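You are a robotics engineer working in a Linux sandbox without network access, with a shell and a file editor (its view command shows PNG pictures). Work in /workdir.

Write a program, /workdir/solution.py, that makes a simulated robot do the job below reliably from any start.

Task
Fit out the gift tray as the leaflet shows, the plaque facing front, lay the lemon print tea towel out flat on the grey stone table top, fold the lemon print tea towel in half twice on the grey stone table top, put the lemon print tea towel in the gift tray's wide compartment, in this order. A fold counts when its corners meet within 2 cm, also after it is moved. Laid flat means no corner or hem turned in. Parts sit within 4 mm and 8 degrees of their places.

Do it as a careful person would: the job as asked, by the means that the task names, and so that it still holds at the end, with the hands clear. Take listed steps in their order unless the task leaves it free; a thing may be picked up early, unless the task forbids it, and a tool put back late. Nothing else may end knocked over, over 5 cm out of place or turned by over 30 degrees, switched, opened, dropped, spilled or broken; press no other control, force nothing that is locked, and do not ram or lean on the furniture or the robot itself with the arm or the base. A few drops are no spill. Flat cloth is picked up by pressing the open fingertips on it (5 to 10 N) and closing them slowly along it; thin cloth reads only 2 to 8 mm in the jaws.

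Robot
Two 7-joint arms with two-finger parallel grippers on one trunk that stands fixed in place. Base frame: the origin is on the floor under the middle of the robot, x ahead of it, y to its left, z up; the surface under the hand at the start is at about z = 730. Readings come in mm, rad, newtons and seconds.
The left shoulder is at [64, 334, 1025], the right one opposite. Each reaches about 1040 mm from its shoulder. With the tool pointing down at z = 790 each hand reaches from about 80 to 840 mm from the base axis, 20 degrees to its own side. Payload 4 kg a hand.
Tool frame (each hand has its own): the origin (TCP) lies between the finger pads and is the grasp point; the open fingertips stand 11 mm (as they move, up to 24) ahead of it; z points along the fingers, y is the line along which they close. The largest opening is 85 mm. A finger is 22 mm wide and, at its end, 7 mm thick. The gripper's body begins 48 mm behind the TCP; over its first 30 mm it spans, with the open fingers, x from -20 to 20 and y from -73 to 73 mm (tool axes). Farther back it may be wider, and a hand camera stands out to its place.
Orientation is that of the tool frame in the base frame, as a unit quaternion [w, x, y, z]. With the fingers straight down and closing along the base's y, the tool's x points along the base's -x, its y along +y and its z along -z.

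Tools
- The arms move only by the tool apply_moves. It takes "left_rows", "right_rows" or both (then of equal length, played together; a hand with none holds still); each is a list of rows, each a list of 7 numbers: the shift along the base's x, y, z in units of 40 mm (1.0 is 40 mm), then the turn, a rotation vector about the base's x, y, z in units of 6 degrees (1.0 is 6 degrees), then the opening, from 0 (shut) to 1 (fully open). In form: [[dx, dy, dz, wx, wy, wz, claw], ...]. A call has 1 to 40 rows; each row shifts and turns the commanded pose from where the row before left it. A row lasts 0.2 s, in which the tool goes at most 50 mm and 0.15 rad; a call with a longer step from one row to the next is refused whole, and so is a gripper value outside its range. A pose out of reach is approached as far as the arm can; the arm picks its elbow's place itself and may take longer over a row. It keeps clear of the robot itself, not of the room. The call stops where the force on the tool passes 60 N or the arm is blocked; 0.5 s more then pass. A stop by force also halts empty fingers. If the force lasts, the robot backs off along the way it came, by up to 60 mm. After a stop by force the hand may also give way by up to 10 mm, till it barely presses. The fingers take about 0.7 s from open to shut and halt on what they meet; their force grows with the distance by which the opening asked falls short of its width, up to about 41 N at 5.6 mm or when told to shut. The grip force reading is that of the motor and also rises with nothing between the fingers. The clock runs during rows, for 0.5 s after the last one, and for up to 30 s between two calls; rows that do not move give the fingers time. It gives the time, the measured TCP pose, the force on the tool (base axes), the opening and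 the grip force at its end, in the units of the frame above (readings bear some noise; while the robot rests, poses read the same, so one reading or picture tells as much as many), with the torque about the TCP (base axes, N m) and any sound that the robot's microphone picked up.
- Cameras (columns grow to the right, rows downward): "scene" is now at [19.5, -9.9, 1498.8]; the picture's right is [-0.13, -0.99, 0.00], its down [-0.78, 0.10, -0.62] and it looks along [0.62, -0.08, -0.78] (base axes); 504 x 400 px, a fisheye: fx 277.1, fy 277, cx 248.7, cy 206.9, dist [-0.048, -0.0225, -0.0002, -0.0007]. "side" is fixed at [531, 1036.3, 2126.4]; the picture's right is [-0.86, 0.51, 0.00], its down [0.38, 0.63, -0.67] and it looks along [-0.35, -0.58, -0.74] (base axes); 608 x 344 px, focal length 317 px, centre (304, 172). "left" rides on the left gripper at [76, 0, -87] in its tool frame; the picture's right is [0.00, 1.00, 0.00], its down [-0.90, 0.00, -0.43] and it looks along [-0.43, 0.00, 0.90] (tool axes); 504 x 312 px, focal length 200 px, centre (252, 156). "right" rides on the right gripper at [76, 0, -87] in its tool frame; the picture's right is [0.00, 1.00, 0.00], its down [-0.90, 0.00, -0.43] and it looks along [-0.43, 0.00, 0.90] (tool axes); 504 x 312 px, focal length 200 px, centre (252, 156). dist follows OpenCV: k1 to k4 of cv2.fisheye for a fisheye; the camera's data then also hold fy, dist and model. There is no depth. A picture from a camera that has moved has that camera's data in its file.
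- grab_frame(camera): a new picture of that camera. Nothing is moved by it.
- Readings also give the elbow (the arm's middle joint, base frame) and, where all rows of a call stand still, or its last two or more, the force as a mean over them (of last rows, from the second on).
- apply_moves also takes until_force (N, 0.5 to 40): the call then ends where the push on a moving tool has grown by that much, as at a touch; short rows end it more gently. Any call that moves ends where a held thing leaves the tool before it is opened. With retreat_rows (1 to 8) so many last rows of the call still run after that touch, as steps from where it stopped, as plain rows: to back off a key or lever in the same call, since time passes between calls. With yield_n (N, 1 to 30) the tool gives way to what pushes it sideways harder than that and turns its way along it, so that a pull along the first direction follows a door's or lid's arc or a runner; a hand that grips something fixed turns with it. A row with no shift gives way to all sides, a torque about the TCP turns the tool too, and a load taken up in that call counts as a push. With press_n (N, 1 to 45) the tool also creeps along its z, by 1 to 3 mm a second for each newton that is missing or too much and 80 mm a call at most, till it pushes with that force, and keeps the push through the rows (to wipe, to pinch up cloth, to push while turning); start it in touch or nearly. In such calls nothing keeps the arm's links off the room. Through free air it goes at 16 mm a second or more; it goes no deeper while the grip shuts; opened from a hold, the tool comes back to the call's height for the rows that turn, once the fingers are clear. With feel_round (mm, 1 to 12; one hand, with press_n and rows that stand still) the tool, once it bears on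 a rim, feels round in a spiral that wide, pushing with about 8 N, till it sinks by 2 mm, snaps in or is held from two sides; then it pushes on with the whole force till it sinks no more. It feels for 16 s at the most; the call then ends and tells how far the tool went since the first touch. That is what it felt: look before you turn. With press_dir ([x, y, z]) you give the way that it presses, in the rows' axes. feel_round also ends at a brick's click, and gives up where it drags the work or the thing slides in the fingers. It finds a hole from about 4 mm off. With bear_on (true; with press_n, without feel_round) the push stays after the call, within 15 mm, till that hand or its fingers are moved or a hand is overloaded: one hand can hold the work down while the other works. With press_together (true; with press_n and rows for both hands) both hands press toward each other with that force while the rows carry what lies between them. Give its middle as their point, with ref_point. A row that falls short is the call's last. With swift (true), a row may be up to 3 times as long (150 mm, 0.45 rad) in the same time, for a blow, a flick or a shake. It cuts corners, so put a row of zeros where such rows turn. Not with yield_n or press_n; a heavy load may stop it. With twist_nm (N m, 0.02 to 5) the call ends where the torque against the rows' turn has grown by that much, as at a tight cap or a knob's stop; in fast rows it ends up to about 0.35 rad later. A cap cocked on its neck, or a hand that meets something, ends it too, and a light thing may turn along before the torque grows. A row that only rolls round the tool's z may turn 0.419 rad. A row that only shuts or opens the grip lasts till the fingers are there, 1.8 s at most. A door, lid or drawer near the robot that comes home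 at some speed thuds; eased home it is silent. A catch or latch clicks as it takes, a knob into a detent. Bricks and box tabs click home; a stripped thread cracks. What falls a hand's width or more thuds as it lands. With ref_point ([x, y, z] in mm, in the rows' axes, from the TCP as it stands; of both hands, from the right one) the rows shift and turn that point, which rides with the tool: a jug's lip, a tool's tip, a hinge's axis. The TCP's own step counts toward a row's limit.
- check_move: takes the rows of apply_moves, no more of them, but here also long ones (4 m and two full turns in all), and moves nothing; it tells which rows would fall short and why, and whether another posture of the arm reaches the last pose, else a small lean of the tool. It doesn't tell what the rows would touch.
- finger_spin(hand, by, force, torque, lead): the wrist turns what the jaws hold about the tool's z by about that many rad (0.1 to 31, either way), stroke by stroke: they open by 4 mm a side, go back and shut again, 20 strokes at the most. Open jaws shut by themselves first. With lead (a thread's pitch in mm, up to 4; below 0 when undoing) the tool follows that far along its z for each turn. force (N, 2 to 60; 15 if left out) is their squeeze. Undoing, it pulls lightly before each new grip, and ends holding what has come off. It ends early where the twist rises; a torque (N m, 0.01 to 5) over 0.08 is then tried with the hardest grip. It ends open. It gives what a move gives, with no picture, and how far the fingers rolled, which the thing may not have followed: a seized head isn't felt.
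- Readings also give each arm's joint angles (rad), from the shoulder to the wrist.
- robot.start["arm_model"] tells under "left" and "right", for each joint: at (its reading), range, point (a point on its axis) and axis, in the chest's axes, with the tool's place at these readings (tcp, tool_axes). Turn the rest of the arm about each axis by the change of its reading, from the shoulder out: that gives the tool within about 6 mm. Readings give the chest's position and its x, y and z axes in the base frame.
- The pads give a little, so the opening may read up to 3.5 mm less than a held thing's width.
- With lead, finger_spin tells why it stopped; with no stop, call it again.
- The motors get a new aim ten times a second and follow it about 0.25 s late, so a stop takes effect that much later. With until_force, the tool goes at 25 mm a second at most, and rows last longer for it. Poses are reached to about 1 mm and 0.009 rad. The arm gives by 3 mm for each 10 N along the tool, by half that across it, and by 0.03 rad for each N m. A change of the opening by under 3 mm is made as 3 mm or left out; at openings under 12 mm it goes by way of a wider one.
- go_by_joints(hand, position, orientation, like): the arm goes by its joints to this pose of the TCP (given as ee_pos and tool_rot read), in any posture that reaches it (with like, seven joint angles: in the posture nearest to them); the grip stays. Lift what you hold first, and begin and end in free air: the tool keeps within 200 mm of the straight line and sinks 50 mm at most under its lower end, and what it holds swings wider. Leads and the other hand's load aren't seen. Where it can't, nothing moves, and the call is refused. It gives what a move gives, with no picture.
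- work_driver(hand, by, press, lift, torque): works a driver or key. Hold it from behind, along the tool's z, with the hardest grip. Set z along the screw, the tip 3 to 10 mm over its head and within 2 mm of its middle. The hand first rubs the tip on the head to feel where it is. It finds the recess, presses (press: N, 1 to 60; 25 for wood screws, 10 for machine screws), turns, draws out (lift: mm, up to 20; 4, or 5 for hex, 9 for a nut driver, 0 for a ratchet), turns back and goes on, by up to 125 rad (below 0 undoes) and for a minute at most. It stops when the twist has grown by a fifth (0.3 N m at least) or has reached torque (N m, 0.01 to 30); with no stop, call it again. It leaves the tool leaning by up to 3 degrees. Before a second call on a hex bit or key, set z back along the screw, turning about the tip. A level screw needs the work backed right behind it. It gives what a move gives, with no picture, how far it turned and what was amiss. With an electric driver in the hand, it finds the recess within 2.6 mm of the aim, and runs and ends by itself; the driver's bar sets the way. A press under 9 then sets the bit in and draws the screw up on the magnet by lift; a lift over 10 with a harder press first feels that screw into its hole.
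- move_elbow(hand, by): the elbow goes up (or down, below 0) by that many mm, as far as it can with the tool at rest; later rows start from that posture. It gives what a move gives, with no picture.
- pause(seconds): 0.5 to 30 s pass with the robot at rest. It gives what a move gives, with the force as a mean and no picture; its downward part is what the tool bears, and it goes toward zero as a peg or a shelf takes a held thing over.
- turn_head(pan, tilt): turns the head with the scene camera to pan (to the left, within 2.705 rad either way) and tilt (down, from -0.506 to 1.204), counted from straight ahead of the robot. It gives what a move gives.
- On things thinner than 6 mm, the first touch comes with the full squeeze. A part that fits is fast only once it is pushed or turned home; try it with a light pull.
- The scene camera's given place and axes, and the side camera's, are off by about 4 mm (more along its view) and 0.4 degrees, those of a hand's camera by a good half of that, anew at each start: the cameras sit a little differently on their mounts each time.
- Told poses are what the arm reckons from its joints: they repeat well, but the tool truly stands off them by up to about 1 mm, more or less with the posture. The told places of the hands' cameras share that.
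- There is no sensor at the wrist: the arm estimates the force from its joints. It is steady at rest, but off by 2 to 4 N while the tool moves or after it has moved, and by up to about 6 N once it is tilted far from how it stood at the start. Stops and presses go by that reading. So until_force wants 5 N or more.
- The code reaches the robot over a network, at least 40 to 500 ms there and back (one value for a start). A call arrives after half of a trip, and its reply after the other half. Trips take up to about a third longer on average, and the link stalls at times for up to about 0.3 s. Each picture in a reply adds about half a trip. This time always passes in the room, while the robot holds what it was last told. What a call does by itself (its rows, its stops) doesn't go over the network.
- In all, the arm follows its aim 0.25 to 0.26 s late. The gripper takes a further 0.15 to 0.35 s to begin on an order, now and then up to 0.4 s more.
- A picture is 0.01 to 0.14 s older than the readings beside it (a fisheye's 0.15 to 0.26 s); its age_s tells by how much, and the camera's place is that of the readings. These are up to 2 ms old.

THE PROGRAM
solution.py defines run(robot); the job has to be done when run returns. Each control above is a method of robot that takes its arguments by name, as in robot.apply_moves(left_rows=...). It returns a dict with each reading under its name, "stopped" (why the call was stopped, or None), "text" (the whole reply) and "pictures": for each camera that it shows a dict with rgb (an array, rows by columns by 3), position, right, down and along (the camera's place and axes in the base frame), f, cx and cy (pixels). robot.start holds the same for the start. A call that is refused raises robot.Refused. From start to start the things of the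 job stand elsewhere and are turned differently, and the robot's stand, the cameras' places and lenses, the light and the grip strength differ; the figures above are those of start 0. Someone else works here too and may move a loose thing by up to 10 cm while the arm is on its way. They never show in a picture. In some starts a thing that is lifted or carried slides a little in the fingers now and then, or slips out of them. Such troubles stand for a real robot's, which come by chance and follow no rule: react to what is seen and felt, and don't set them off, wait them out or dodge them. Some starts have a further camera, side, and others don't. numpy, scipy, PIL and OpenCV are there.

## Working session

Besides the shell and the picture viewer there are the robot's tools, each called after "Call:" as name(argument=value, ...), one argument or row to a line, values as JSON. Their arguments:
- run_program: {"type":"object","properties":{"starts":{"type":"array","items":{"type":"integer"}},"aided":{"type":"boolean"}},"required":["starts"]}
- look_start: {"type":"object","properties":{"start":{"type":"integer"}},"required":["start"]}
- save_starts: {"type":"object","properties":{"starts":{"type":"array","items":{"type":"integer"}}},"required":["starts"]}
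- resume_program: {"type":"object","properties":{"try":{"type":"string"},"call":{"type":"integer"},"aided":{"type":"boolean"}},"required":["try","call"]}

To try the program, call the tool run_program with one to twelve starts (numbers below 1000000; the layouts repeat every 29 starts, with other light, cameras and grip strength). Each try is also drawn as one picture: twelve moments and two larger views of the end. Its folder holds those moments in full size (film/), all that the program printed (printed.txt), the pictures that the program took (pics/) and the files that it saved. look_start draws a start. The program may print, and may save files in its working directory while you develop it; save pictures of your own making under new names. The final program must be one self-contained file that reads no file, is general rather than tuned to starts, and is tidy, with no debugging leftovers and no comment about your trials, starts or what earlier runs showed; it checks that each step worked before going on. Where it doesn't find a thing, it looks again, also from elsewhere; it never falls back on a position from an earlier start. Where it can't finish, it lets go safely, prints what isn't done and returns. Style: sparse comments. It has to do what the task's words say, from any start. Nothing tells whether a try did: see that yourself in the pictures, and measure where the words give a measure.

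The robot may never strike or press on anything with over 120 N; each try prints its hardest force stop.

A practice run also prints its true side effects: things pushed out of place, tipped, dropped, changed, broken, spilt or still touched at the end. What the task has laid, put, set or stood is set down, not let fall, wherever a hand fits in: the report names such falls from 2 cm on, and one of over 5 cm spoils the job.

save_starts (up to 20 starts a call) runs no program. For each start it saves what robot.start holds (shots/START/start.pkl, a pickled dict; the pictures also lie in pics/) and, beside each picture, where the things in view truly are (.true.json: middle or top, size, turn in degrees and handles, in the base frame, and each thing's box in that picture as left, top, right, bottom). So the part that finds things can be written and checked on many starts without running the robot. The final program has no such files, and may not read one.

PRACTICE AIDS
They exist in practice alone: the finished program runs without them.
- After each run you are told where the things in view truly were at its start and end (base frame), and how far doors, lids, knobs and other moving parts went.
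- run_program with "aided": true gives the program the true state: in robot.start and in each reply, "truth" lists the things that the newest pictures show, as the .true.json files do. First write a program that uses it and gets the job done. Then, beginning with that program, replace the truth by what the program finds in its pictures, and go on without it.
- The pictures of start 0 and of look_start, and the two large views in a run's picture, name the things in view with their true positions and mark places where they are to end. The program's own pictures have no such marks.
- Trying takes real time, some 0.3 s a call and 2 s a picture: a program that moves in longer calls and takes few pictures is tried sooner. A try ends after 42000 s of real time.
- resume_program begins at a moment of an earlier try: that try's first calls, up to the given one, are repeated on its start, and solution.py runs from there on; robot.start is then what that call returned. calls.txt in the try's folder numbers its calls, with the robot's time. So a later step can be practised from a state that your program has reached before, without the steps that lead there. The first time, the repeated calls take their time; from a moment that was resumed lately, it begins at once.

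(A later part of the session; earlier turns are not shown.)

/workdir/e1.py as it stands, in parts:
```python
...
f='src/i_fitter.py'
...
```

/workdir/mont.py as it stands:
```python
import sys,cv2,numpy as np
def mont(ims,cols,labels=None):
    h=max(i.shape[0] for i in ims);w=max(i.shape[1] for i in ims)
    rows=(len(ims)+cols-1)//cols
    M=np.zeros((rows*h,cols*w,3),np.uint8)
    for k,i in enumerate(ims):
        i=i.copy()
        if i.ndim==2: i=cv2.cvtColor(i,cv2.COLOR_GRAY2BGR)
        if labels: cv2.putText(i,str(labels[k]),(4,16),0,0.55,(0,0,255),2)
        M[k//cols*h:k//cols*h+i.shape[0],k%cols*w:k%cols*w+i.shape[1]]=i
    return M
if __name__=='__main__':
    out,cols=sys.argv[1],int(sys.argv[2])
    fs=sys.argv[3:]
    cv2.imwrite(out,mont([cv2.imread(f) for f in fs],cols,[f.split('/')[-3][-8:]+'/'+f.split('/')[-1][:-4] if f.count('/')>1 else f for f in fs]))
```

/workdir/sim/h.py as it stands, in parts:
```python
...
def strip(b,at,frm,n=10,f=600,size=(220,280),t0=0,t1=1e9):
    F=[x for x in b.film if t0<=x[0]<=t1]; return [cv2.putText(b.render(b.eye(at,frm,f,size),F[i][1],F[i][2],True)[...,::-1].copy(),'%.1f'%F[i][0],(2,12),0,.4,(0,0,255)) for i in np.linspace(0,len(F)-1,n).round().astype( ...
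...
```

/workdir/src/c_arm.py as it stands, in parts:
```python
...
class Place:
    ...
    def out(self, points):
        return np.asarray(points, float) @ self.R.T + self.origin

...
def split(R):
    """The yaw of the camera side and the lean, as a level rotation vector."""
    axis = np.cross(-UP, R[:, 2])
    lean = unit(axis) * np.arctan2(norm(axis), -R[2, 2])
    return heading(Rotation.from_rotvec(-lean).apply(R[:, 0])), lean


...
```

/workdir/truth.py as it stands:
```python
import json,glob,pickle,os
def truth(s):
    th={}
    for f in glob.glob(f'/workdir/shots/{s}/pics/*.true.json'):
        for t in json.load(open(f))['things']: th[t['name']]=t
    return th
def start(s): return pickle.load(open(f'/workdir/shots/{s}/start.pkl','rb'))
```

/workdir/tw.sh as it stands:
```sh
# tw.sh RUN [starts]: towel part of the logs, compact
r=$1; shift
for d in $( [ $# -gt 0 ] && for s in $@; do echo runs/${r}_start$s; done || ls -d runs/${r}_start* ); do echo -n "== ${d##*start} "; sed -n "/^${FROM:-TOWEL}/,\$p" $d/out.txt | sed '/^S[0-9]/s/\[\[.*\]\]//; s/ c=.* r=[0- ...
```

```bash
cd /workdir && ./tw.sh 070 152 153 155 156
```

```text
== 152  slid board seen [8.1,-2.2,0] 447 -10 F 4 |S1 0.32 n=0 0.28| f0 186 -90| PD fingers get no hold on the towel|S2 0.32 n=0 0.29| loosen|S3 0.35 n=1 0.34| f0 339 0|S4 0.79 n=2 0.77| f56 414 -180|S5 0.84 n=4 [286,444,236,438] [7,5,2,3] 0.83| smooth 75 229|S6 1.00 n=4 [298,441,308,443] [5,5,2,5] 0.98|S7 0.52 n=2 0.51|FOLD1 True [229,322,229,315] 0.98 [7,9,307,310,313,316] 12.0 c=295| edge c=301 [7,9,309,312,313,317] 4.9 68.0| traced c=309 [1,9,305,306,309,310] 4.0 2.9|S8l a=0.49 n=1 0.5 85.1 2.9| edge c=316 [1,10,300,301,307,308] 6.8 2.9| opened c=324 [5,9,41,46,49,54] 26.5 25.6| held [36,32] s [22,199] 220 slid [[-7,-86],[7,-64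]]|S9 0.27 n=1 0.27|FOLD2 True [233,160,233,161] 0.98 [3,6,10,10,14,16] [[-73,-118,5],[-72,-117,7],[-85,-111,1],[-80,-111,5]] 28.0 c=334|S10 0.27 n=1 0.27|FOLD2 True [233,160,234,160] 0.98 [3,6,10,10,14,16] 28.0 c=339|recess [[3,inf],[inf,inf],[inf,1],[9,0]]| slid tray seen [-0.3,-0.6,-0.4] 318 -83 F 4 |S11 0.27 n=1 0.27|FOLD2 True [228,160,234,161] 0.97 [3,7,10,10,15,16] 28.0 c=364|before c=366 [3,7] 16 [[-119,68,5],[-118,67,7],[-111,80,1],[-112,75,5]] [[17,100,57],[-177,33,252]] 68.0 85.1|shut c=370 [2,6] 16 [[-112,73,5],[-111,71,6],[-103,84,1],[-101,80,5]] [[17,101,57],[97,63,2]] 68.0 4.3|traced c=377 [3,10] 122 [[-93,-36,14],[-87,-43,13],[-103,77,26],[-101,76,27]] [[-84,56,9],[91,63,6]] 2.9 4.3|S12 0.25 n=1 0.26|FOLD2 True [233,150,215,160] 0.96 [7,12,113,116,122,125] 38.0 c=386|before c=387 [7,12] 125 [[-88,-28,14],[-79,-36,10],[-107,86,1],[-103,84,7]] [[11,107,56],[-171,60,254]] 68.0 85.1|shut c=391 [7,12] 126 [[-77,-20,12],[-70,-30,9],[-87,95,1],[-85,92,7]] [[11,107,57],[91,67,3]] 68.0 4.3|traced c=398 [2,16] 121 [[-90,-24,12],[-75,-31,10],[-92,87,28],[-91,85,29]] [[-71,62,8],[84,67,7]] 2.9 4.3|S13 0.24 n=1 0.25|FOLD2 False [234,140,195,162] 0.89 [7,15,117,119,127,129] 55.0 c=406|FAILED Trouble('the corners of the fold do not meet')| PD corners of the fold do not meet| slid tray seen [2.4,-1.2,-0.3] 312 83 F 4 | slid board seen [10.9,-3.2,-0.4] 441 9 F 5 |HOME r=2477 [27,40,85,98,100,103] [[-293,622,-671],[-274,640,-673],[-305,719,-681],[-344,711,-683]]|
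== 153  slid board seen [7.5,-8.9,0] 454 -1 F 6 | slid board seen [6.2,-12.2,-0.4] 230 -2 F 6 |S1 0.28 n=1 0.28| f0 159 90|S2 0.46 n=1 0.45| f0 238 90|S3 0.52 n=1 0.5| f0 346 0|S4 0.82 n=2 0.82| f56 408 -180|S5 0.76 n=4 [242,455,232,444] [-6,3,3,5] hem=0.76 0.75| f55 421 0|S6 0.77 n=3 0.77| f53 205 -90|S7 0.90 n=4 [310,400,309,385] [3,2,5,3] 0.9| smooth 61 382|S8 1.01 n=4 [309,443,303,448] [1,3,4,2] 1.0|S9 0.52 n=2 0.52|FOLD1 True [226,318,222,319] 0.99 [7,9,310,311,316,317] 16.0 c=344| edge c=350 [6,9,311,311,317,318] 6.5 68.4| traced c=358 [3,9,300,301,306,307] 5.2 2.9|S10l a=0.50 n=1 0.49 84.8 2.9| edge c=365 [2,7,299,300,303,304] 2.3 2.9| opened c=373 [6,7,52,53,54,54] 26.5 25.6| held [36,36] s [22,199] 225 slid [[2,-11],[3,-64]]|S11 0.27 n=1 0.27|FOLD2 True [231,160,237,161] 0.96 [7,10,19,22,25,29] [[-79,-86,6],[-84,-95,4],[-75,-115,3],[-71,-109,1]] 22.0 c=381|S12 0.27 n=0 0.27|FOLD2 True [232,161,237,162] 0.96 [7,10,19,22,25,29] 22.0 c=384|recess [[8,inf],[inf,inf],[inf,13],[2,15]]|S13 0.27 n=0 0.27|FOLD2 True [231,162,238,163] 0.96 [6,9,20,22,25,28] 17.0 c=393|before c=395 [6,9] 28 [[-93,78,6],[-100,83,4],[-120,76,3],[-116,72,1]] [[21,103,56],[-59,-21,252]] 68.4 85.1|shut c=399 [5,8] 18 [[-83,82,6],[-85,90,5],[-100,86,3],[-98,82,1]] [[21,104,56],[101,67,1]] 68.4 3.6|traced c=406 [8,8] 18 [[-90,73,28],[-88,79,32],[-101,78,29],[-102,72,23]] [[-83,56,11],[94,66,5]] 4.3 3.6|carried c=410 18 [[-17,-89,224],[-23,-87,229],[-21,-100,226],[-16,-101,219]] [[-1,-81,208],[1,97,209]] 4.3 3.6|carried c=412 19 [[-109,-89,47],[-115,-87,52],[-113,-100,48],[-109,-101,41]] [[-95,-81,28],[-95,97,29]] 4.3 3.6| tray [0.2,-0,0.6] [0,0,0]|TRAY True [7,11,11,12,13,15] [[-122,-88,12],[-134,-85,11],[-132,-96,8],[-125,-97,7]] 39.0 moved [0,0,0] c=419| slid board seen [7,-15.9,-0.6] 439 0 F 4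 | slid board seen [6.5,-12.9,-0.7] 224 0 F 4 |HOME r=2781 [7,11,11,12,13,15] [[-122,-88,12],[-134,-85,11],[-132,-96,8],[-125,-97,7]]|
== 155  slid board seen [0.8,5.6,0.9] 415 -6 F 3 |S1 0.31 n=0 0.29| f0 221 90|S2 0.59 n=2 0.59| f0 296 -90|S3 0.77 n=4 [317,307,436,239] [9,1,3,2] hem=0.93 0.77| smooth 132 314|S4 0.88 n=3 0.86| f53 393 -180|S5 0.87 n=4 [444,284,438,252] [6,3,7,6] hem=0.99 0.86| smooth 54 250|S6 0.98 n=4 [303,441,302,437] [5,5,3,6] 0.97|S7 0.52 n=2 0.51|FOLD1 True [230,321,218,324] 0.98 [13,17,298,309,311,322] 19.0 c=335| edge c=344 [12,16,301,311,312,322] 12.9 67.9| traced c=352 [16,22,293,305,306,318] 12.5 3.1|S8l a=0.49 n=1 0.5 85.0 3.1| edge c=359 [16,22,293,306,307,319] 3.5 2.7| opened c=367 [14,16,47,59,62,74] 26.1 25.7| held [35,26] s [24,174] 209 slid [[-9,-1],[-3,-15]]|S9 0.27 n=1 0.27|FOLD2 False [234,157,226,173] 0.95 [5,12,15,24,34,37] [[-90,-99,1],[-79,-108,4],[-89,-102,5],[-55,-108,7]] 39.0 c=377| PD corners of the fold do not meet|S10 0.27 n=1 0.27| f0 183 90|S11 0.22 n=1 0.22| f0 174 90|S12 0.23 n=1 0.23| loosen| "solution.py",line 2480,in carry|KeyError: 'left'||
== 156  slid board seen [1.2,3.1,-0.3] 403 -10 F 3 |S1 0.30 n=0 0.28| f0 220 90|S2 0.50 n=2 0.51| f0 298 90|S3 0.65 n=1 0.66| f92 252 90| PD arms do not get through with the towel: out of reach|S4 0.23 n=1 0.23| f0 240 90|S5 0.28 n=1 0.28| loosen|S6 0.44 n=0 0.43| f0 307 90|S7 0.57 n=2 0.57| f0 185 90| PD thing slips out of the fingers|S8 0.13 n=0 0.14| loosen|S9 0.19 n=1 0.19| f0 111 90|S10 0.20 n=0 0.21| loosen|S11 0.30 n=0 0.3| f0 293 90|S12 0.56 n=1 0.56| f0 252 90|S13 0.61 n=2 0.62| f0 325 0|S14 0.79 n=2 0.78| f55 405 -180| PD right hand does not get to [ 270. -56. 1066.]| PD right hand does not get to [ 270. -53. 1066.]| PD right hand does not get to [ 269. -59. 1066.]| PD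 right hand does not get to [ 269. -58. 1066.]| PD right hand does not get to [ 270. -52. 1066.]| PD right hand does not get to [ 270. -52. 1066.]|FAILED Trouble('the folds do not come out neat')| PD folds do not come out neat|^^^^^^^^^^^^^^^^^^^^^|<run_path>.Trouble: the right hand does not get to [ 290. -857. 1029.]||
```

```bash
cd /workdir && cat sa.py; sed -n 1,200p lib.py | grep -n "^def \|^[A-Za-z0-9_]* *=" | cut -c1-140; cat > t40.py <<'EOF'
import pickle,re,sys,numpy as np,glob
def corners(Lg,c):
    for e in Lg[:c][::-1]:
        for o in e[2].get('truth') or []:
            if 'towel' in o['name']: return np.array(o['own_corners'])
I=lambda v:str(np.round(v).astype(int).tolist()).replace(' ','')
if __name__=='__main__':
  for d in sorted(glob.glob('runs/%s_start*'%sys.argv[1])):
    Lg=pickle.load(open(d+'/log.pkl','rb')); a=np.radians(13); R=np.array([[np.cos(a),-np.sin(a),0],[np.sin(a),np.cos(a),0],[0,0,1]])
    for l in open(d+'/out.txt'):
        m=re.search(r'c=(\d+)',l); k=l.split()[0] if l.strip() else ''
        if k in('FOLD1','traced','edge','opened','FOLD2') and m:
            c=corners(Lg,int(m[1]))@R
            if k=='FOLD1':
                o=np.argsort(c[:,1]); r=o[:2][np.argsort(c[o[:2],2])]; le=o[2:][np.argsort(c[o[2:],2])]; c0=c; print(); print(d[-3:],'F1 R',I(c[r[1]]-c[r[0]]),'L',I(c[le[1]]-c[le[0]]),'w',round(c[le[0],1]-c[r[0],1]),round(c[le[1],1]-c[r[1],1]),end=' '); n=0
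            elif k=='traced' and n==0: print('| tr R',I(c[r[1]]-c[r[0]]),end=' ')
            elif k=='FOLD2' and n==0: n=1; print('| F2 A moved',I(c[le[0]]-c0[le[0]]),'rel',I(c[[le[1],r[1],r[0]]]-c[le[0]]),end=' ')
EOF
python3 t40.py 070
```

```text
"""sa.py RUN scale cols [first [last]]: all grabbed pictures of a run"""
from lib import *
run=sys.argv[1]; L=pickle.load(open(f'runs/{run}/log.pkl','rb'))
fs=[f for f in sorted(glob.glob(f'runs/{run}/pics/*.png')) if not os.path.basename(f).startswith('000')]
idx=[i+1 for i,e in enumerate(L) if e[0]=='grab_frame']; fs=fs[-len(idx):]; k=float(sys.argv[2])
lo,hi=(int(sys.argv[4]) if len(sys.argv)>4 else 0),(int(sys.argv[5]) if len(sys.argv)>5 else 9999)
sel=[(f,c) for f,c in zip(fs,idx) if lo<=c<=hi]
cv2.imwrite('v/b.png',mont([cv2.resize(cv2.imread(f)[20:260,72:432],None,fx=k,fy=k,interpolation=cv2.INTER_AREA) for f,c in sel],int(sys.argv[3]),[f'{c} {f[-9:-4]}' for f,c in sel]))
5:def loadpic(f):
10:def lastrun(k=-1): return sorted(glob.glob('/workdir/runs/*'),key=lambda f:int(os.path.basename(f).split('_')[0]))[k]
11:def ortho(pic,c,half,res,z):
16:def tbl(s):
18:def rpose(r,h):
22:def replay(run,cls,s=None):
32:def prep(g,o): g.now=o[2]; return g.prepared(o[0],loadpic(o[1]))
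33:def err(a,b): return np.r_[b.into(a.origin)[:2],wrap(a.yaw-b.yaw)].round(1).tolist() if a is not None else None
34:def plc(o): return Place(at(o['centre'],730),o['yaw'])
35:NAMES={'divider':'tray divider','plaque':'gift plaque','candle':'citrus candle','green cup':'green gift cup','yellow cup':'yellow gift cu
36:def tagged(run,cls=None):
46:L1=lambda v,n=0:str(np.round(np.nan_to_num(v,posinf=99),n).astype(int if n==0 else float).tolist()).replace(' ','')
47:def towel_view(run,call):

145 F1 R [-2,10,12] L [-4,7,2] w 313 310 | tr R [14,9,23] 
145 F1 R [17,1,13] L [-4,7,2] w 309 315 
145 F1 R [4,5,9] L [-3,3,3] w 316 313 | tr R [4,0,2] | F2 A moved [19,-6,0] rel [[0,1,1],[-9,-13,-3],[-10,-17,9]] 
147 F1 R [-11,-13,2] L [-5,-13,6] w 313 313 | tr R [-2,-10,19] | F2 A moved [12,-13,0] rel [[-5,-13,5],[8,20,0],[11,2,6]] 
147 F1 R [-5,10,4] L [-2,14,2] w 311 314 | tr R [-3,8,-5] | F2 A moved [13,-4,0] rel [[-1,12,2],[4,7,3],[6,10,4]] 
150 F1 R [-3,9,5] L [-5,7,2] w 313 312 | tr R [1,4,0] | F2 A moved [1,-1,0] rel [[-3,4,2],[-5,-5,4],[-6,-5,6]] 
150 F1 R [-20,-11,12] L [-6,10,2] w 294 314 
151 F1 R [-2,8,2] L [-7,7,2] w 314 313 
151 F1 R [5,2,0] L [3,4,0] w 313 316 | tr R [-2,4,-4] | F2 A moved [2,-5,1] rel [[4,3,-1],[4,-6,11],[6,5,11]] 
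151 F1 R [-5,6,7] L [-23,25,0] w 294 312 | tr R [-5,2,-1] | F2 A moved [0,-8,0] rel [[-23,21,0],[-7,5,35],[-14,-64,8]] 
152 F1 R [5,-5,1] L [-1,-3,8] w 310 313 | tr R [0,-1,-1] | F2 A moved [14,-5,0] rel [[0,-5,4],[-6,-13,6],[-8,-12,4]] 
153 F1 R [-7,1,1] L [-7,6,1] w 311 316 | tr R [0,-1,3] | F2 A moved [13,-13,0] rel [[-5,4,2],[15,12,3],[23,7,5]] 
155 F1 R [7,11,0] L [-9,-12,7] w 321 298 | tr R [-6,13,-17] | F2 A moved [7,2,0] rel [[-9,-11,3],[-10,-35,6],[-2,-1,4]] 
```

```bash
cd /workdir && python3 - <<'EOF'
from lib import *
sel=[(145,27),(145,28),(145,30),(147,6),(147,7),(147,9),(151,6),(151,7),(151,26),(153,8),(153,9),(153,11),(155,6),(155,7),(155,9),(151,32),(151,33),(150,22)]
ims=[cv2.resize(cv2.imread(f'runs/070_start{s}/cloth_{n:02d}.png')[40:400,50:360],None,fx=0.9,fy=0.9,interpolation=cv2.INTER_AREA) for s,n in sel]
cv2.imwrite('v/b.png',mont(ims,6,[f'{s} S{n}' for s,n in sel]))
EOF
```

```text
(no output)
```

View /workdir/v/b.png

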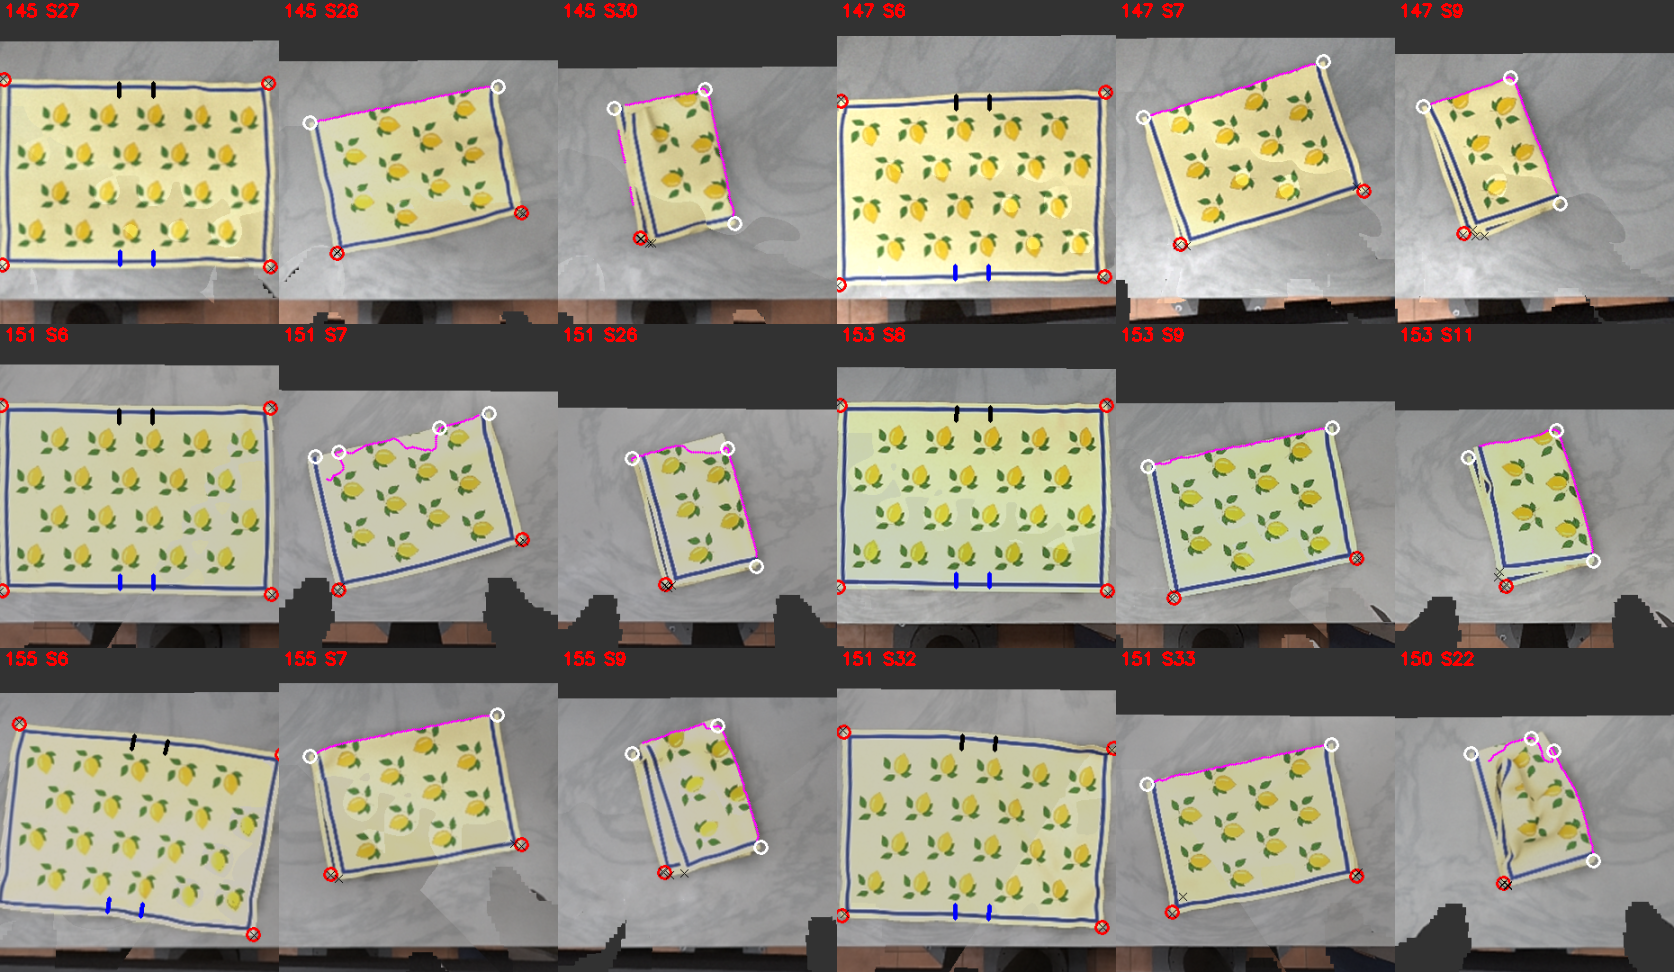

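```bash
cd /workdir && cat > sb.py <<'EOF'
"""sb.py RUN scale cols start:first-last[:cam] ...: grabbed pictures of several starts"""
from lib import *
k=float(sys.argv[2]); sel=[]
for a in sys.argv[4:]:
    s,r,*cam=a.split(':'); run=f'{sys.argv[1]}_start{s}'; lo,hi=map(int,(r+'-'+r).split('-')[:2]); L=pickle.load(open(f'runs/{run}/log.pkl','rb'))
    fs=[f for f in sorted(glob.glob(f'runs/{run}/pics/*.png')) if not os.path.basename(f).startswith('000')]
    idx=[i+1 for i,e in enumerate(L) if e[0]=='grab_frame']
    if len(fs)!=len(idx): print('count',len(fs),len(idx))
    sel+=[(f,f'{s} {c} {f[-9:-4]}') for f,c in zip(fs[-len(idx):],idx) if lo<=c<=hi and (not cam or cam[0] in f.split('/')[-1])]
cv2.imwrite('v/b.png',mont([cv2.resize(cv2.imread(f)[20:280,62:442],None,fx=k,fy=k,interpolation=cv2.INTER_AREA) for f,c in sel],int(sys.argv[3]),[c for f,c in sel]))
EOF
python3 sb.py 070 1 4 145:761-776 147:757-772 152:364-378 153:393-407 ; ls sim; ls runs/070_start145/pics | wc -l
```

```text
MUJOCO_LOG.TXT
a1.py
a2.py
a3.py
a4.py
a5.py
b1.py
b2.py
b3.py
b4.py
b5.py
b6.py
e1.py
e2.py
e3.py
e4.py
h.py
own.py
sp.py
vi.py
x.py
356
```

View /workdir/v/b.png

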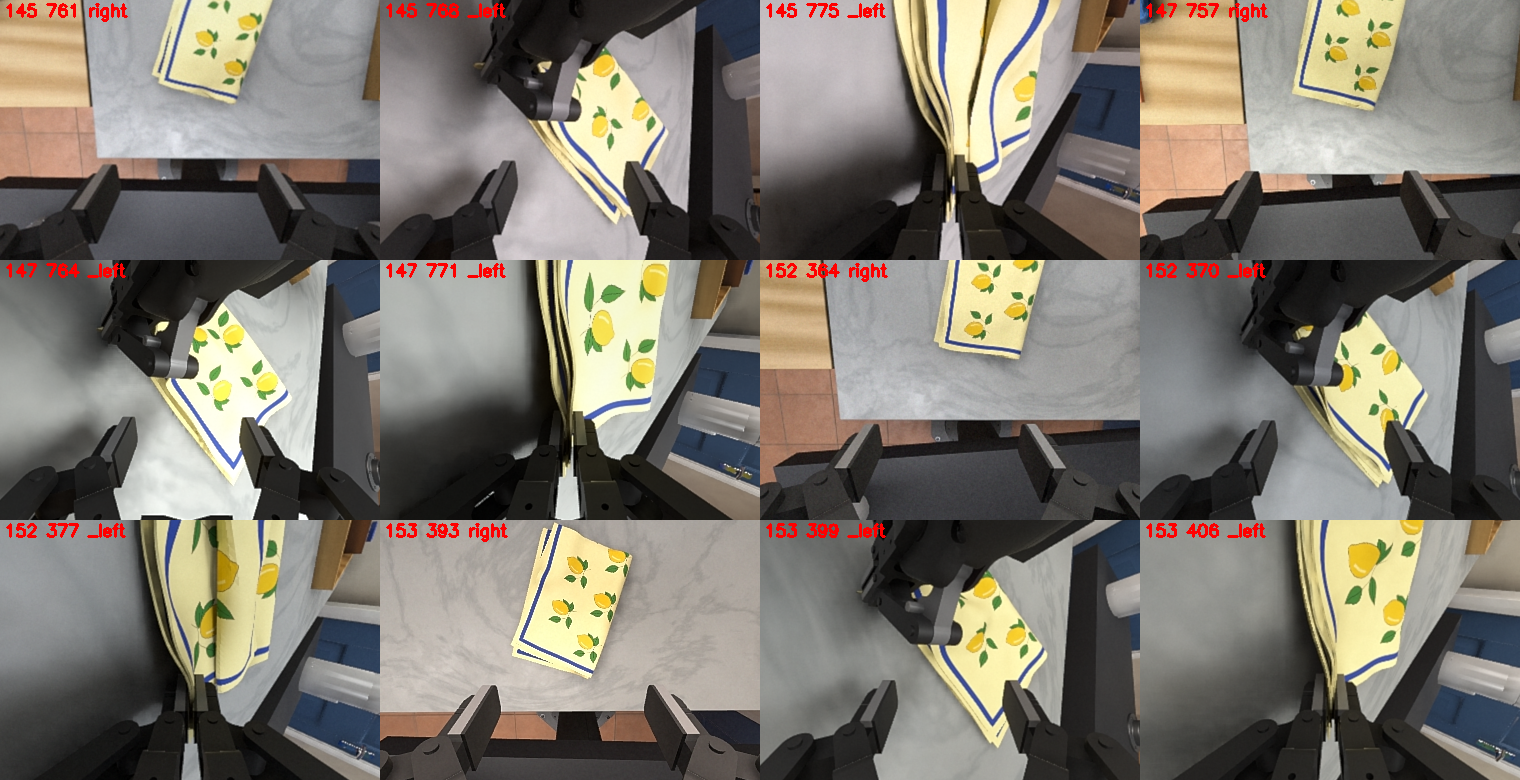

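```bash
cd /workdir && ls -la sim | head -30; wc -l sim/*.py | tail -25; sed -n 1,40p sim/h.py | cut -c1-220
```

```text
total 108
drwxr-xr-x  2 agent agent  4096 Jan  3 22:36 .
drwxr-xr-x 18 agent agent  4096 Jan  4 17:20 ..
-rw-r--r--  1 agent agent   965 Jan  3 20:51 MUJOCO_LOG.TXT
-rw-r--r--  1 agent agent   442 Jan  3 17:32 a1.py
-rw-r--r--  1 agent agent   729 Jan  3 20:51 a2.py
-rw-r--r--  1 agent agent   617 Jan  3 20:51 a3.py
-rw-r--r--  1 agent agent   516 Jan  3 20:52 a4.py
-rw-r--r--  1 agent agent   356 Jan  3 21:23 a5.py
-rw-r--r--  1 agent agent   188 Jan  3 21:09 b1.py
-rw-r--r--  1 agent agent   498 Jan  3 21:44 b2.py
-rw-r--r--  1 agent agent   705 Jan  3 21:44 b3.py
-rw-r--r--  1 agent agent   934 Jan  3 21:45 b4.py
-rw-r--r--  1 agent agent   908 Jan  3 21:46 b5.py
-rw-r--r--  1 agent agent   832 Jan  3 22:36 b6.py
-rw-r--r--  1 agent agent  1044 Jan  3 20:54 e1.py
-rw-r--r--  1 agent agent  1861 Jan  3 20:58 e2.py
-rw-r--r--  1 agent agent   760 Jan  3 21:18 e3.py
-rw-r--r--  1 agent agent  1064 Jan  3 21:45 e4.py
-rw-r--r--  1 agent agent  1854 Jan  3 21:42 h.py
-rw-r--r--  1 agent agent 16780 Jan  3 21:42 own.py
-rw-r--r--  1 agent agent  1294 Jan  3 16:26 sp.py
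-rw-r--r--  1 agent agent   384 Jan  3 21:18 vi.py
-rw-r--r--  1 agent agent   308 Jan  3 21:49 x.py
    8 sim/a1.py
   10 sim/a2.py
    9 sim/a3.py
    8 sim/a4.py
   10 sim/a5.py
    3 sim/b1.py
    8 sim/b2.py
    9 sim/b3.py
   18 sim/b4.py
   11 sim/b5.py
   13 sim/b6.py
   12 sim/e1.py
   23 sim/e2.py
   14 sim/e3.py
   18 sim/e4.py
   28 sim/h.py
  219 sim/own.py
   14 sim/sp.py
   10 sim/vi.py
    6 sim/x.py
  451 total
import own,glob,os,sys,time,pickle
from own import Bot,np,cv2,lib
from mont import mont
D='/tmp/own%d'%os.getpid(); os.makedirs(D,exist_ok=True); os.chdir(D)
exec(''.join(open(f).read() for f in sorted(glob.glob('/workdir/src/[a-y]_*.py')))+open('/workdir/exp_head.py').read().replace("if name=='grab_frame': pickle.dump","if 0: pickle.dump"))
LEAF=pickle.load(open('/workdir/leaflets.pkl','rb'))
def make(s=4,cls=None,heap=False,**k):
    b=Bot(s,**k)
    if heap: b.heap()
    g=setup(b,cls or Dev); g.choose_bed(); return b,g
def strip(b,at,frm,n=10,f=600,size=(220,280),t0=0,t1=1e9):
    F=[x for x in b.film if t0<=x[0]<=t1]; return [cv2.putText(b.render(b.eye(at,frm,f,size),F[i][1],F[i][2],True)[...,::-1].copy(),'%.1f'%F[i][0],(2,12),0,.4,(0,0,255)) for i in np.linspace(0,len(F)-1,n).round().astype(
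def save(ims,cols,name='a',labs=None): cv2.imwrite('/workdir/v/%s.png'%name,mont(ims,cols,labs or ['']*len(ims)))
def pool(f,jobs):
    import multiprocessing as mp
    with mp.get_context('fork').Pool(2) as p: return p.map(f,jobs,1)
def phys(seed):
    r=np.random.default_rng(seed+1000); nx,ny=((19,13),(17,13),(15,11),(17,13))[seed%4]
    return dict(nx=nx,ny=ny,young=float(np.exp(r.uniform(np.log(2e5),np.log(3e6)))),mu_t=r.uniform(.35,.8),mu_c=r.uniform(.35,.9),visc=r.uniform(1.2,4),seed=seed)
def tuck(b,p,n,under=True):
    """folds what lies beyond the line through p (table frame) with outward normal n"""
    X=b.table.into(b.X()); n=unit(np.array([*n,0.])); d=(X-[*p,0])@n; out=d>0
    X[out]-=2*d[out,None]*n
    X[:,2]=np.where(out==under,1.2,np.where(d>-d.max()-30,4.,1.2)); b.set(b.table.out(X))
    for k in range(30): b.tick()
def table_of(res,names):
    for n in names:
        r=[x for x in res if x[0]==n]; print(n,'ok %d/%d'%(sum(x[2]==0 for x in r),len(r)),[x[2] for x in r],np.round([x[3] for x in r],2).tolist())
```

```bash
cd /workdir && cat sim/own.py | cut -c1-260
```

```text
"""my own rough towel model behind the robot's API (development only)"""
import sys,os,time,pickle,numpy as np,cv2,mujoco
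sys.path.insert(0,'/workdir')
from scipy.spatial.transform import Rotation
import lib,warnings
warnings.simplefilter('ignore',UserWarning)
from truth import truth,start
class Refused(Exception): pass
H=lib.HANDS
def hand_xml(h,mu):
    f=''.join(f'''<body name="{h}f{k}" gravcomp="1"><joint name="{h}j{k}" type="slide" axis="0 {s} 0" range="0 .045" damping="60" armature="0.3" solreflimit="0.005 1"/>
      <geom type="box" size=".011 .0035 .02" pos="0 {s*.0035} -.02" mass=".03" friction="{mu}" priority="2" solref="0.004 1" solimp="0.95 0.98 0.001" contype="2" conaffinity="0"/></body>''' for k,s in enumerate((1,-1)))
    return f'''<body name="{h}m" mocap="true"/><body name="{h}" gravcomp="1"><freejoint name="{h}"/><inertial pos="0 0 0" mass="1" diaginertia=".02 .02 .02"/>{f}</body>'''
def patches(nx,ny,mu):
    out=''; xs=np.linspace(0,nx-1,7).round().astype(int); ys=np.linspace(0,ny-1,3).round().astype(int)
    for x0,x1 in zip(xs,xs[1:]):
        for y0,y1 in zip(ys,ys[1:]):
            vs=[i*ny+j for i in range(x0,x1+1) for j in range(y0,y1+1)]; w=y1-y0+1; el=[]
            for i in range(x1-x0):
                for j in range(w-1): a=i*w+j; el+=[a,a+w,a+w+1,a,a+w+1,a+1]
            out+=f'<flex name="p{x0}_{y0}" dim="2" radius="0.001" body="{" ".join("t_%d"%v for v in vs)}" vertex="{"0 0 0 "*len(vs)}" element="{" ".join(map(str,el))}"><contact selfcollide="auto" internal="false" solref="0.005 1" friction="{mu}" contype="8" co
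    return '<deformable>'+out+'</deformable>'
def model(nx,ny,young,mu_t,mu_c,mu_f,visc,extra,dt=0.002,mass=.04):
    return f'''<mujoco><option timestep="{dt}" solver="CG" iterations="40" tolerance="1e-7" integrator="implicitfast" jacobian="sparse"/>
<size memory="80M"/>
<worldbody>{extra}{hand_xml("left",mu_f)}{hand_xml("right",mu_f)}
<flexcomp name="t" type="grid" dim="2" count="{nx} {ny} 1" spacing="{.45/(nx-1)} {.32/(ny-1)} .01" mass="{mass}" radius="0.001">
<edge equality="true" solref="0.005 1"/><contact selfcollide="none" internal="false" contype="0" conaffinity="0"/>
<elasticity young="{young}" poisson="0" thickness="0.001" elastic2d="bend" damping="0"/></flexcomp></worldbody>{patches(nx,ny,mu_c)}
<equality>{"".join(f'<joint joint1="{h}j0" joint2="{h}j1" solref="0.005 1"/>' for h in H)}{"".join(f'<connect name="{h}{k}_{j}" body1="{h}f{k}" body2="t_{j}" anchor="0 0 0" active="false" solref="0.005 1"/>' for h in H for k in (0,1) for j in range(8))}</equal
<actuator>{"".join(f'<position joint="{h}j{k}" kp="6000" forcerange="-14 14"/>' for h in H for k in (0,1))}</actuator></mujoco>'''
def texture():
    im=np.zeros((320,450,3),np.uint8); im[:]=(240,235,185); y,x=np.mgrid[:320,:450]; d=np.minimum(np.minimum(x,449-x),np.minimum(y,319-y))
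    im[abs(d-13)<3]=(60,70,150)
    for i in range(5):
        for j in range(4):
            c=(65+75*i+25*(j%2),55+70*j); cv2.ellipse(im,c,(13,17),20,0,360,(230,205,40),-1)
            for o in ((-16,-18),(20,-8),(8,-26)): cv2.ellipse(im,(c[0]+o[0],c[1]+o[1]),(5,9),40,0,360,(70,125,55),-1)
    return im
TEX=texture()
class Bot:
    Refused=Refused
    def __init__(b,s,nx=19,ny=14,young=2e4,mu_t=.5,mu_c=.5,mu_f=1.3,visc=2.5,seed=0):
        b.s=s; b.start=dict(start(s)); b.tr=truth(s); b.now={k:v for k,v in b.start.items() if k!='pictures'}; b.t=0; b.rng=np.random.default_rng(seed)
        T=b.tr['grey stone table top']; y=T['yaw']-90; b.table=lib.Place(lib.at(T['top'],730)-390*lib.direction(y),y)
        b.arm={h:lib.Arm(h,b.start) for h in H}; b.nx,b.ny=nx,ny; b.boxes=[]
        def bx(pl,lo,hi,col):
            c=pl.out(np.add(lo,hi)/2)/1000; z=np.subtract(hi,lo)/2000; b.boxes.append((pl,lo,hi,col))
            return f'<geom type="box" pos="{c[0]} {c[1]} {c[2]}" size="{z[0]} {z[1]} {z[2]}" euler="0 0 {pl.yaw}" friction="{mu_t}" priority="1" solref="0.005 1" contype="0" conaffinity="3"/>'
        ex=bx(b.table,(0,-590,-40),(780,590,0),(160,160,160))
        o=b.tr['wooden gift tray']; pl=lib.Place(lib.at(o['centre'],730),o['yaw']); w=(205,150,85)
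        ex+='<body>'+bx(pl,(-150,-138,0),(150,138,6),w)+bx(pl,(-150,-138,0),(-140,138,36),w)+bx(pl,(50,-138,0),(150,138,40),w)+bx(pl,(-150,-138,0),(150,-128,36),w)+bx(pl,(-150,128,0),(150,138,36),w)+'</body>'
        o=b.tr['cup board']; pl=lib.Place(lib.at(o['centre'],730),o['yaw']); ex+='<body>'+bx(pl,(-85,-140,0),(85,140,8),w)+'</body>'
        sp=mujoco.MjSpec.from_string(model(nx,ny,young,mu_t,mu_c,.3,visc,ex))
        for k in range(nx*ny): sp.body('t_%d'%k).add_geom(type=mujoco.mjtGeom.mjGEOM_SPHERE,size=[.001,0,0],contype=1,conaffinity=0,mass=0)
        b.m=m=sp.compile(); b.att={(h,k):[] for h in H for k in (0,1)}; b.d=mujoco.MjData(m)
        b.vb=m.flex_vertbodyid[-nx*ny:].copy(); b.q0=m.jnt_qposadr[m.body_jntadr[b.vb[0]]]; b.v0=m.jnt_dofadr[m.body_jntadr[b.vb[0]]]; b.rest=m.body_pos[b.vb].copy()
        b.visc=visc; m.dof_damping[b.v0:]=m.body_mass[b.vb[0]]*visc
        b.tri=m.flex_elem.reshape(-1,3)[-2*(nx-1)*(ny-1):].copy(); b.uv=(b.rest[:,:2]*1000+[225,160])*[449/450,319/320]
        b.ci=[0,(nx-1)*ny,ny-1,nx*ny-1]
        b.id={h:dict(body=m.body(h).id,q=m.jnt_qposadr[m.joint(h).id],v=m.jnt_dofadr[m.joint(h).id],j=[m.jnt_qposadr[m.joint(h+'j%d'%k).id] for k in (0,1)],a=2*i) for i,h in enumerate(H)}
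        b.cmd={}; b.flt={}; b.F={h:np.zeros(3) for h in H}; b.film=[]; b.rec=None; b.cpu=0
        for h in H:
            w,x,y,z=b.now[h+'_tool_rot']; b.cmd[h]=[np.array(b.now[h+'_ee_pos'],float),Rotation.from_quat([x,y,z,w]).as_matrix(),85.]
        b.flat(); b.teleport(); b.start['truth']=b.things()
    def flat(b,u=220,v=0,yaw=0):
        r=b.rest*1000; b.set(b.table.out(r[:,[1,0,2]]*[-1,1,1]@lib.turn(lib.UP,yaw).T+[u,v,1.2]))
    def set(b,X):
        b.d.qpos[b.q0:]=(X/1000-b.rest).ravel(); b.d.qvel[:]=0; b.d.qacc_warmstart[:]=0
    def X(b): return (b.d.qpos[b.q0:].reshape(-1,3)+b.rest)*1000
    def teleport(b):
        for h in H:
            p,R,o=b.cmd[h]; i=b.id[h]; x,y,z,w=Rotation.from_matrix(R).as_quat()
            b.d.qpos[i['q']:i['q']+7]=[*((p+lib.tip_ahead(o)*R[:,2])/1000),w,x,y,z]; b.d.qvel[i['v']:i['v']+8]=0; b.d.qpos[i['j']]=o/2000; b.flt[h]=[p.copy(),R.copy(),o]; b.F[h]=np.zeros(3)
    def width(b,h): return float(b.d.qpos[b.id[h]['j']].sum()*1000)
    def pose(b,h):
        q=b.d.qpos[b.id[h]['q']:][:7]; R=Rotation.from_quat([*q[4:7],q[3]]).as_matrix(); return q[:3]*1000-lib.tip_ahead(min(max(b.width(h),0),85))*R[:,2],R
    def tick(b,n=5):
        dt=n*b.m.opt.timestep; k=dt/.12; d=b.d; t=time.time()
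        for h in H:
            c,f,i=b.cmd[h],b.flt[h],b.id[h]; f[0]=f[0]+k*(c[0]-f[0]); f[1]=Rotation.from_rotvec(k*lib.rotvec(c[1]@f[1].T)).as_matrix()@f[1]
            f[2]+=np.clip(k*(c[2]-f[2]),-125*dt,125*dt); d.ctrl[i['a']:i['a']+2]=(f[2]-(5 if c[2]<.5 and f[2]<5 else 0))/2000
            p,R=b.pose(h); F=4.0*(f[0]-p); w=lib.rotvec(f[1]@R.T); b.F[h]=-F
            b.m.dof_damping[i['v']:i['v']+3]=140; b.m.dof_damping[i['v']+3:i['v']+6]=2
            d.xfrc_applied[i['body']]=[*F,*(50*w)]
        for h in H: b.stick(h)
        A,B=(b.att[h,0]+b.att[h,1] for h in H)
        if A and B:
            X=b.X(); over=(np.linalg.norm(X[A][:,None]-X[B],axis=-1)-1000*np.linalg.norm(b.rest[A][:,None]-b.rest[B],axis=-1)).max()-3; e=lib.unit(X[A].mean(0)-X[B].mean(0))
            if over>0:
                for h,s in zip(H,(-1,1)): d.xfrc_applied[b.id[h]['body'],:3]+=s*e*over*1.2
            if over>25: d.eq_active[m.equality('left0_0').id:][:16]=0; b.att['left',0]=[]; b.att['left',1]=[]
        mujoco.mj_step(b.m,d,n); b.t+=dt; b.cpu+=time.time()-t
        if b.rec and b.t>=b.rec[0]: b.rec[0]=b.t+b.rec[1]; b.film.append((b.t,b.X(),{h:(*b.pose(h),b.width(h)) for h in H}))
    def stick(b,h):
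        m,d=b.m,b.d; p,R=b.pose(h); w=b.width(h); tip=p+lib.tip_ahead(min(max(w,0),85))*R[:,2]; pressed=b.F[h][2]>1.5 and tip[2]<742
        both=b.att[h,0] and b.att[h,1]
        for k,s in enumerate((1,-1)):
            e0=m.equality(f'{h}{k}_0').id; f=tip+s*w/2*R[:,1]
            if pressed and not b.att[h,k]:
                X=b.X(); q=(X-f)@R; far=np.hypot(np.maximum(abs(q[:,0])-8,0),q[:,1]-3.5*s)+10*(X[:,2]>tip[2]+30)*9
                T=X[b.tri][:,:,:2]-(f+3.5*s*R[:,1])[:2]; c=T[:,:,0]*np.roll(T,1,1)[:,:,1]-T[:,:,1]*np.roll(T,1,1)[:,:,0]; under=b.tri[(c>0).all(1)|(c<0).all(1)]
                vs=sorted({v for t in under for v in t if far[v]<60 and (far[v]<10 or far[v]==far[t].min())},key=lambda v:-X[v,2])[:8]
                for j,v in enumerate(vs):
                    m.eq_obj2id[e0+j]=b.vb[v]; m.eq_data[e0+j,:6]=[*((lib.at(X[v],min(X[v,2],tip[2]+1.5+1.2*(len(vs)-1-j)))-f)@R/1000),0,0,0]; d.eq_active[e0+j]=1
                b.att[h,k]=vs; b.took[h]=w
            elif b.att[h,k] and not pressed and (w>9 or not both or b.took[h]<25):
                d.eq_active[e0:e0+8]=0; b.att[h,k]=[]
        if both and pressed and b.cmd[h][2]<w-3:
            q=(b.X()-tip)@R; mid=(abs(q[:,1])<w/2)&(abs(q[:,0])<40); d.qvel[b.v0:].reshape(-1,3)[mid,2]+=.12
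    took={}
    def calm(b): return np.percentile(np.abs(b.d.qvel[b.v0:]),97)<.012
    def idle(b,goals):
        X=b.X()
        for h in H:
            a=b.cmd[h]; e=goals.get(h,a); pts=np.linspace(a[0]+23*a[1][:,2],e[0]+23*e[1][:,2],5)
            if h in goals and (np.linalg.norm(X[:,None]-pts,axis=-1).min()<50 and pts[:,2].min()<X[:,2].max()+14 or pts[:,2].min()<745 or np.linalg.norm(X-pts[0],axis=1).min()<22): return False
        return b.calm() or b.t-b.busy>2.5
    busy=0; edge=None
    def things(b):
        X=b.X(); t=dict(b.tr['lemon print tea towel'],own_corners=X[b.ci].round().tolist(),lies_open=round(b.area(),2)); return [t]+[v for k,v in b.tr.items() if 'tea towel' not in k]
    def area(b):
        im=np.zeros((800,800),np.uint8); P=b.table.into(b.X())[:,:2]+[150,400]
        for t in b.tri: cv2.fillConvexPoly(im,np.round(P[t]*16).astype(np.int32),1,shift=4)
        return im.sum()/451/321
    def flipped(b):
        X=b.X()[b.tri]; n=lib.unit(np.cross(X[:,1]-X[:,0],X[:,2]-X[:,0]))[:,2]; n=n*np.sign(np.median(n)); return int((n<-.2).sum())
    def reply(b,**k):
        for h in H:
            p,R=b.pose(h); x,y,z,w=Rotation.from_matrix(R).as_quat()
            b.now.update({h+'_ee_pos':p.round(1).tolist(),h+'_tool_rot':[w,x,y,z],h+'_gripper_width':round(max(b.width(h),2.9*bool(b.att[h,0] and b.att[h,1])),1),h+'_elbow':b.arm[h].elbow(p-310*R[:,2]).tolist(),h+'_contact_force':b.F[h].round(1).tolist()})
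        b.now['time']=b.t; b.now['truth']=b.things(); return dict(b.now,**{'text':'','stopped':None,'pictures':{},**k})
    def apply_moves(b,until_force=None,press_n=None,press_dir=None,swift=False,**a):
        rows={h:np.array(a[h+'_rows']) for h in H if a.get(h+'_rows')}; n=len(next(iter(rows.values()))); assert n<=40; stop=None; F0={h:b.F[h].copy() for h in H}
        def press():
            for h in rows if press_n else ():
                e=np.array(press_dir if press_dir is not None else b.cmd[h][1][:,2],float); miss=press_n+b.F[h]@e
                b.cmd[h][0]=b.cmd[h][0]+e*(min(miss,0) if b.cmd[h][2]<b.width(h)-6 else miss)*2*.01
        for k in range(n):
            goals={}; T=.2
            for h in rows:
                r=rows[h][k]; assert np.linalg.norm(r[:3])*40<=(150.01 if swift else 50.01) and np.linalg.norm(r[3:6])*6<=(25.8 if swift else 8.6),r
                goals[h]=[b.cmd[h][0]+r[:3]*40,Rotation.from_rotvec(np.radians(r[3:6]*6)).as_matrix()@b.cmd[h][1],r[6]*85]
                if until_force: T=max(T,np.linalg.norm(r[:3])*40/25)
                if not np.abs(r[:6]).any(): T=max(T,abs(r[6]*85-b.cmd[h][2])/120+.15*(r[6]*85!=b.cmd[h][2]))
            if b.idle(goals):
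                hold={h:(b.d.qpos[b.id[h]['q']:][:9].copy(),list(b.flt[h])) for h in H if h not in goals}
                b.cmd.update(goals); b.teleport(); b.t+=T
                for h,(q,f) in hold.items(): b.d.qpos[b.id[h]['q']:][:9]=q; b.flt[h]=f
                continue
            N=int(round(T/.01))
            for j in range(N):
                for h in rows:
                    r=rows[h][k]; b.cmd[h]=[b.cmd[h][0]+r[:3]*40/N,Rotation.from_rotvec(np.radians(r[3:6]*6)/N).as_matrix()@b.cmd[h][1],r[6]*85]
                press(); b.tick()
                if until_force and any(-(b.F[h]-F0[h])@lib.unit(rows[h][k][:3])>until_force+3 for h in rows): stop='touch'; break
            if any(np.linalg.norm(b.X()-b.pose(h)[0],axis=1).min()<60 for h in rows): b.busy=b.t
            if stop:
                for h in rows: b.cmd[h][0]=b.pose(h)[0]+(b.cmd[h][0]-b.pose(h)[0])*.3
                break
        b.wait(.6,press)
        return b.reply(stopped=stop)
    def wait(b,T,each=None):
        t=b.t+T
        while b.t<t:
            if not each and b.calm() or b.calm() and all(lib.norm(b.flt[h][0]-b.cmd[h][0])<.3 and abs(b.flt[h][2]-b.cmd[h][2])<.3 for h in H): b.t=t; break
            for j in range(5):
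                if each: each()
                b.tick()
    def move_elbow(b,**a): return b.reply()
    def turn_head(b,**a): return b.reply()
    def pause(b,seconds): b.wait(seconds); return b.reply()
    def render(b,pic,X=None,hands=None,mark=False):
        X=b.X() if X is None else X; hh,ww=pic['rgb'].shape[:2]; im=np.zeros((hh,ww,3),np.float32); im[:]=(170,115,90); zb=np.full((hh,ww),1e9,np.float32)
        def tri(P,col=None,uv=None):
            z=(P-pic['position'])@pic['along']
            if z.min()<10: return
            q=lib.project(pic,P); x0,y0=np.maximum(np.floor(q.min(0)).astype(int),0); x1,y1=np.minimum(np.ceil(q.max(0)).astype(int)+1,[ww,hh])
            if x1<=x0 or y1<=y0: return
            M=np.vstack([q.T,np.ones(3)])
            if abs(np.linalg.det(M))<1e-6: return
            y,x=np.mgrid[y0:y1,x0:x1]; w=np.stack([x,y,0*x+1],-1)@np.linalg.inv(M).T; ok=w.min(-1)>-1e-6; w=w/z; dep=1/np.maximum(w.sum(-1),1e-9); ok&=dep<zb[y0:y1,x0:x1]
            if not ok.any(): return
            zb[y0:y1,x0:x1][ok]=dep[ok]; n=lib.unit(np.cross(P[1]-P[0],P[2]-P[0])); shade=.6+.4*abs(n[2]*.95+n[0]*.2+n[1]*.2)/.95
            if uv is not None:
                t=np.clip(np.round((w[ok]*dep[ok][:,None])@uv).astype(int),0,[449,319]); col=TEX[t[:,1],t[:,0]]
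                if mark and n@(pic['position']-P[0])<0: col=col*[1,.6,.6]
            im[y0:y1,x0:x1][ok]=np.array(col)*shade
        def cube(C,col):
            for f in ((0,1,3,2),(4,5,7,6),(0,1,5,4),(2,3,7,6),(0,2,6,4),(1,3,7,5)): tri(C[[f[0],f[1],f[2]]],col); tri(C[[f[0],f[2],f[3]]],col)
        g=lib.on_level(pic,lib.pixels(pic),730); q=b.table.into(g); on=(q[...,0]>0)&(q[...,0]<780)&(abs(q[...,1])<590); im[on]=160; zb[on]=((g-pic['position'])@pic['along'])[on]
        corners=lambda lo,hi:np.array([[x,y,z] for x in (lo[0],hi[0]) for y in (lo[1],hi[1]) for z in (lo[2],hi[2])],float)
        for pl,lo,hi,col in b.boxes[1:]: cube(pl.out(corners(lo,hi)),col)
        for t in b.tri: tri(X[t]+[0,0,.5],uv=b.uv[t])
        for h,(p,R,o) in (hands or {}).items():
            for s in (1,-1): cube(corners((-11,s*o/2,lib.tip_ahead(min(max(o,0),85))-40),(11,s*(o/2+7),lib.tip_ahead(min(max(o,0),85))))@R.T+p,(50,50,50))
        return np.clip(im,0,255).astype(np.uint8)
    def eye(b,at,frm,f=500,size=(300,400)):
        at,frm=b.table.out(at),b.table.out(frm); al=lib.unit(at-frm); r=lib.unit(np.cross(al,lib.UP+.01*b.table.R[:,0]))
        return dict(rgb=np.zeros((*size,3),np.uint8),position=frm,along=al,right=r,down=np.cross(al,r),f=f,cx=size[1]/2,cy=size[0]/2)
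    def top(b,X=None,hands=None,size=(240,300)): return b.render(b.eye((230,0,0),(230,0,2000),size[1]*3.1,size),X,hands,True)[...,::-1].copy()
    def grab_frame(b,camera):
        pic=dict(b.start['pictures'][camera])
        if camera in H:
            b.wait(.3); p,R=b.pose(camera); pic.update(position=p+R@lib.CAMERA_AT,right=R[:,1],down=R@lib.unit([-.9,0,-.43]),along=R@lib.unit([-.43,0,.9]))
            pic['rgb']=cv2.GaussianBlur(b.render(pic),(0,0),.6)
        return b.reply(pictures={camera:pic})
    def heap(b):
        r=b.rest*1000; g=b.rng; ph=g.uniform(0,6.3,4); r=r@lib.turn(lib.UP,g.uniform(0,360)).T
        X=np.c_[r[:,0],r[:,1],r[:,2]]@lib.turn([0,1,0],g.uniform(70,88)).T@lib.turn(lib.UP,g.uniform(0,360)).T; X[:,2]-=X[:,2].min()-5
        b.set(b.table.out(X+[200,0,0])); 
        for h in H: b.cmd[h][0][2]=1400
        b.teleport()
        for k in range(150):
            X=b.table.into(b.X()); c=X[:,:2]-[200,0]; f=-c/150*3.5*(k<100)+g.normal(0,6,c.shape)*(k<50)
            b.d.xfrc_applied[b.vb,:3]=np.c_[f,0*f[:,0]]@b.table.R.T*b.m.body_mass[b.vb[0]]; b.tick()
        b.d.xfrc_applied[:]=0; b.t=0
        for h in H: b.cmd[h][0][2]=1050
        b.teleport(); b.start.update({k:v for k,v in b.reply().items() if k!='pictures'})
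```

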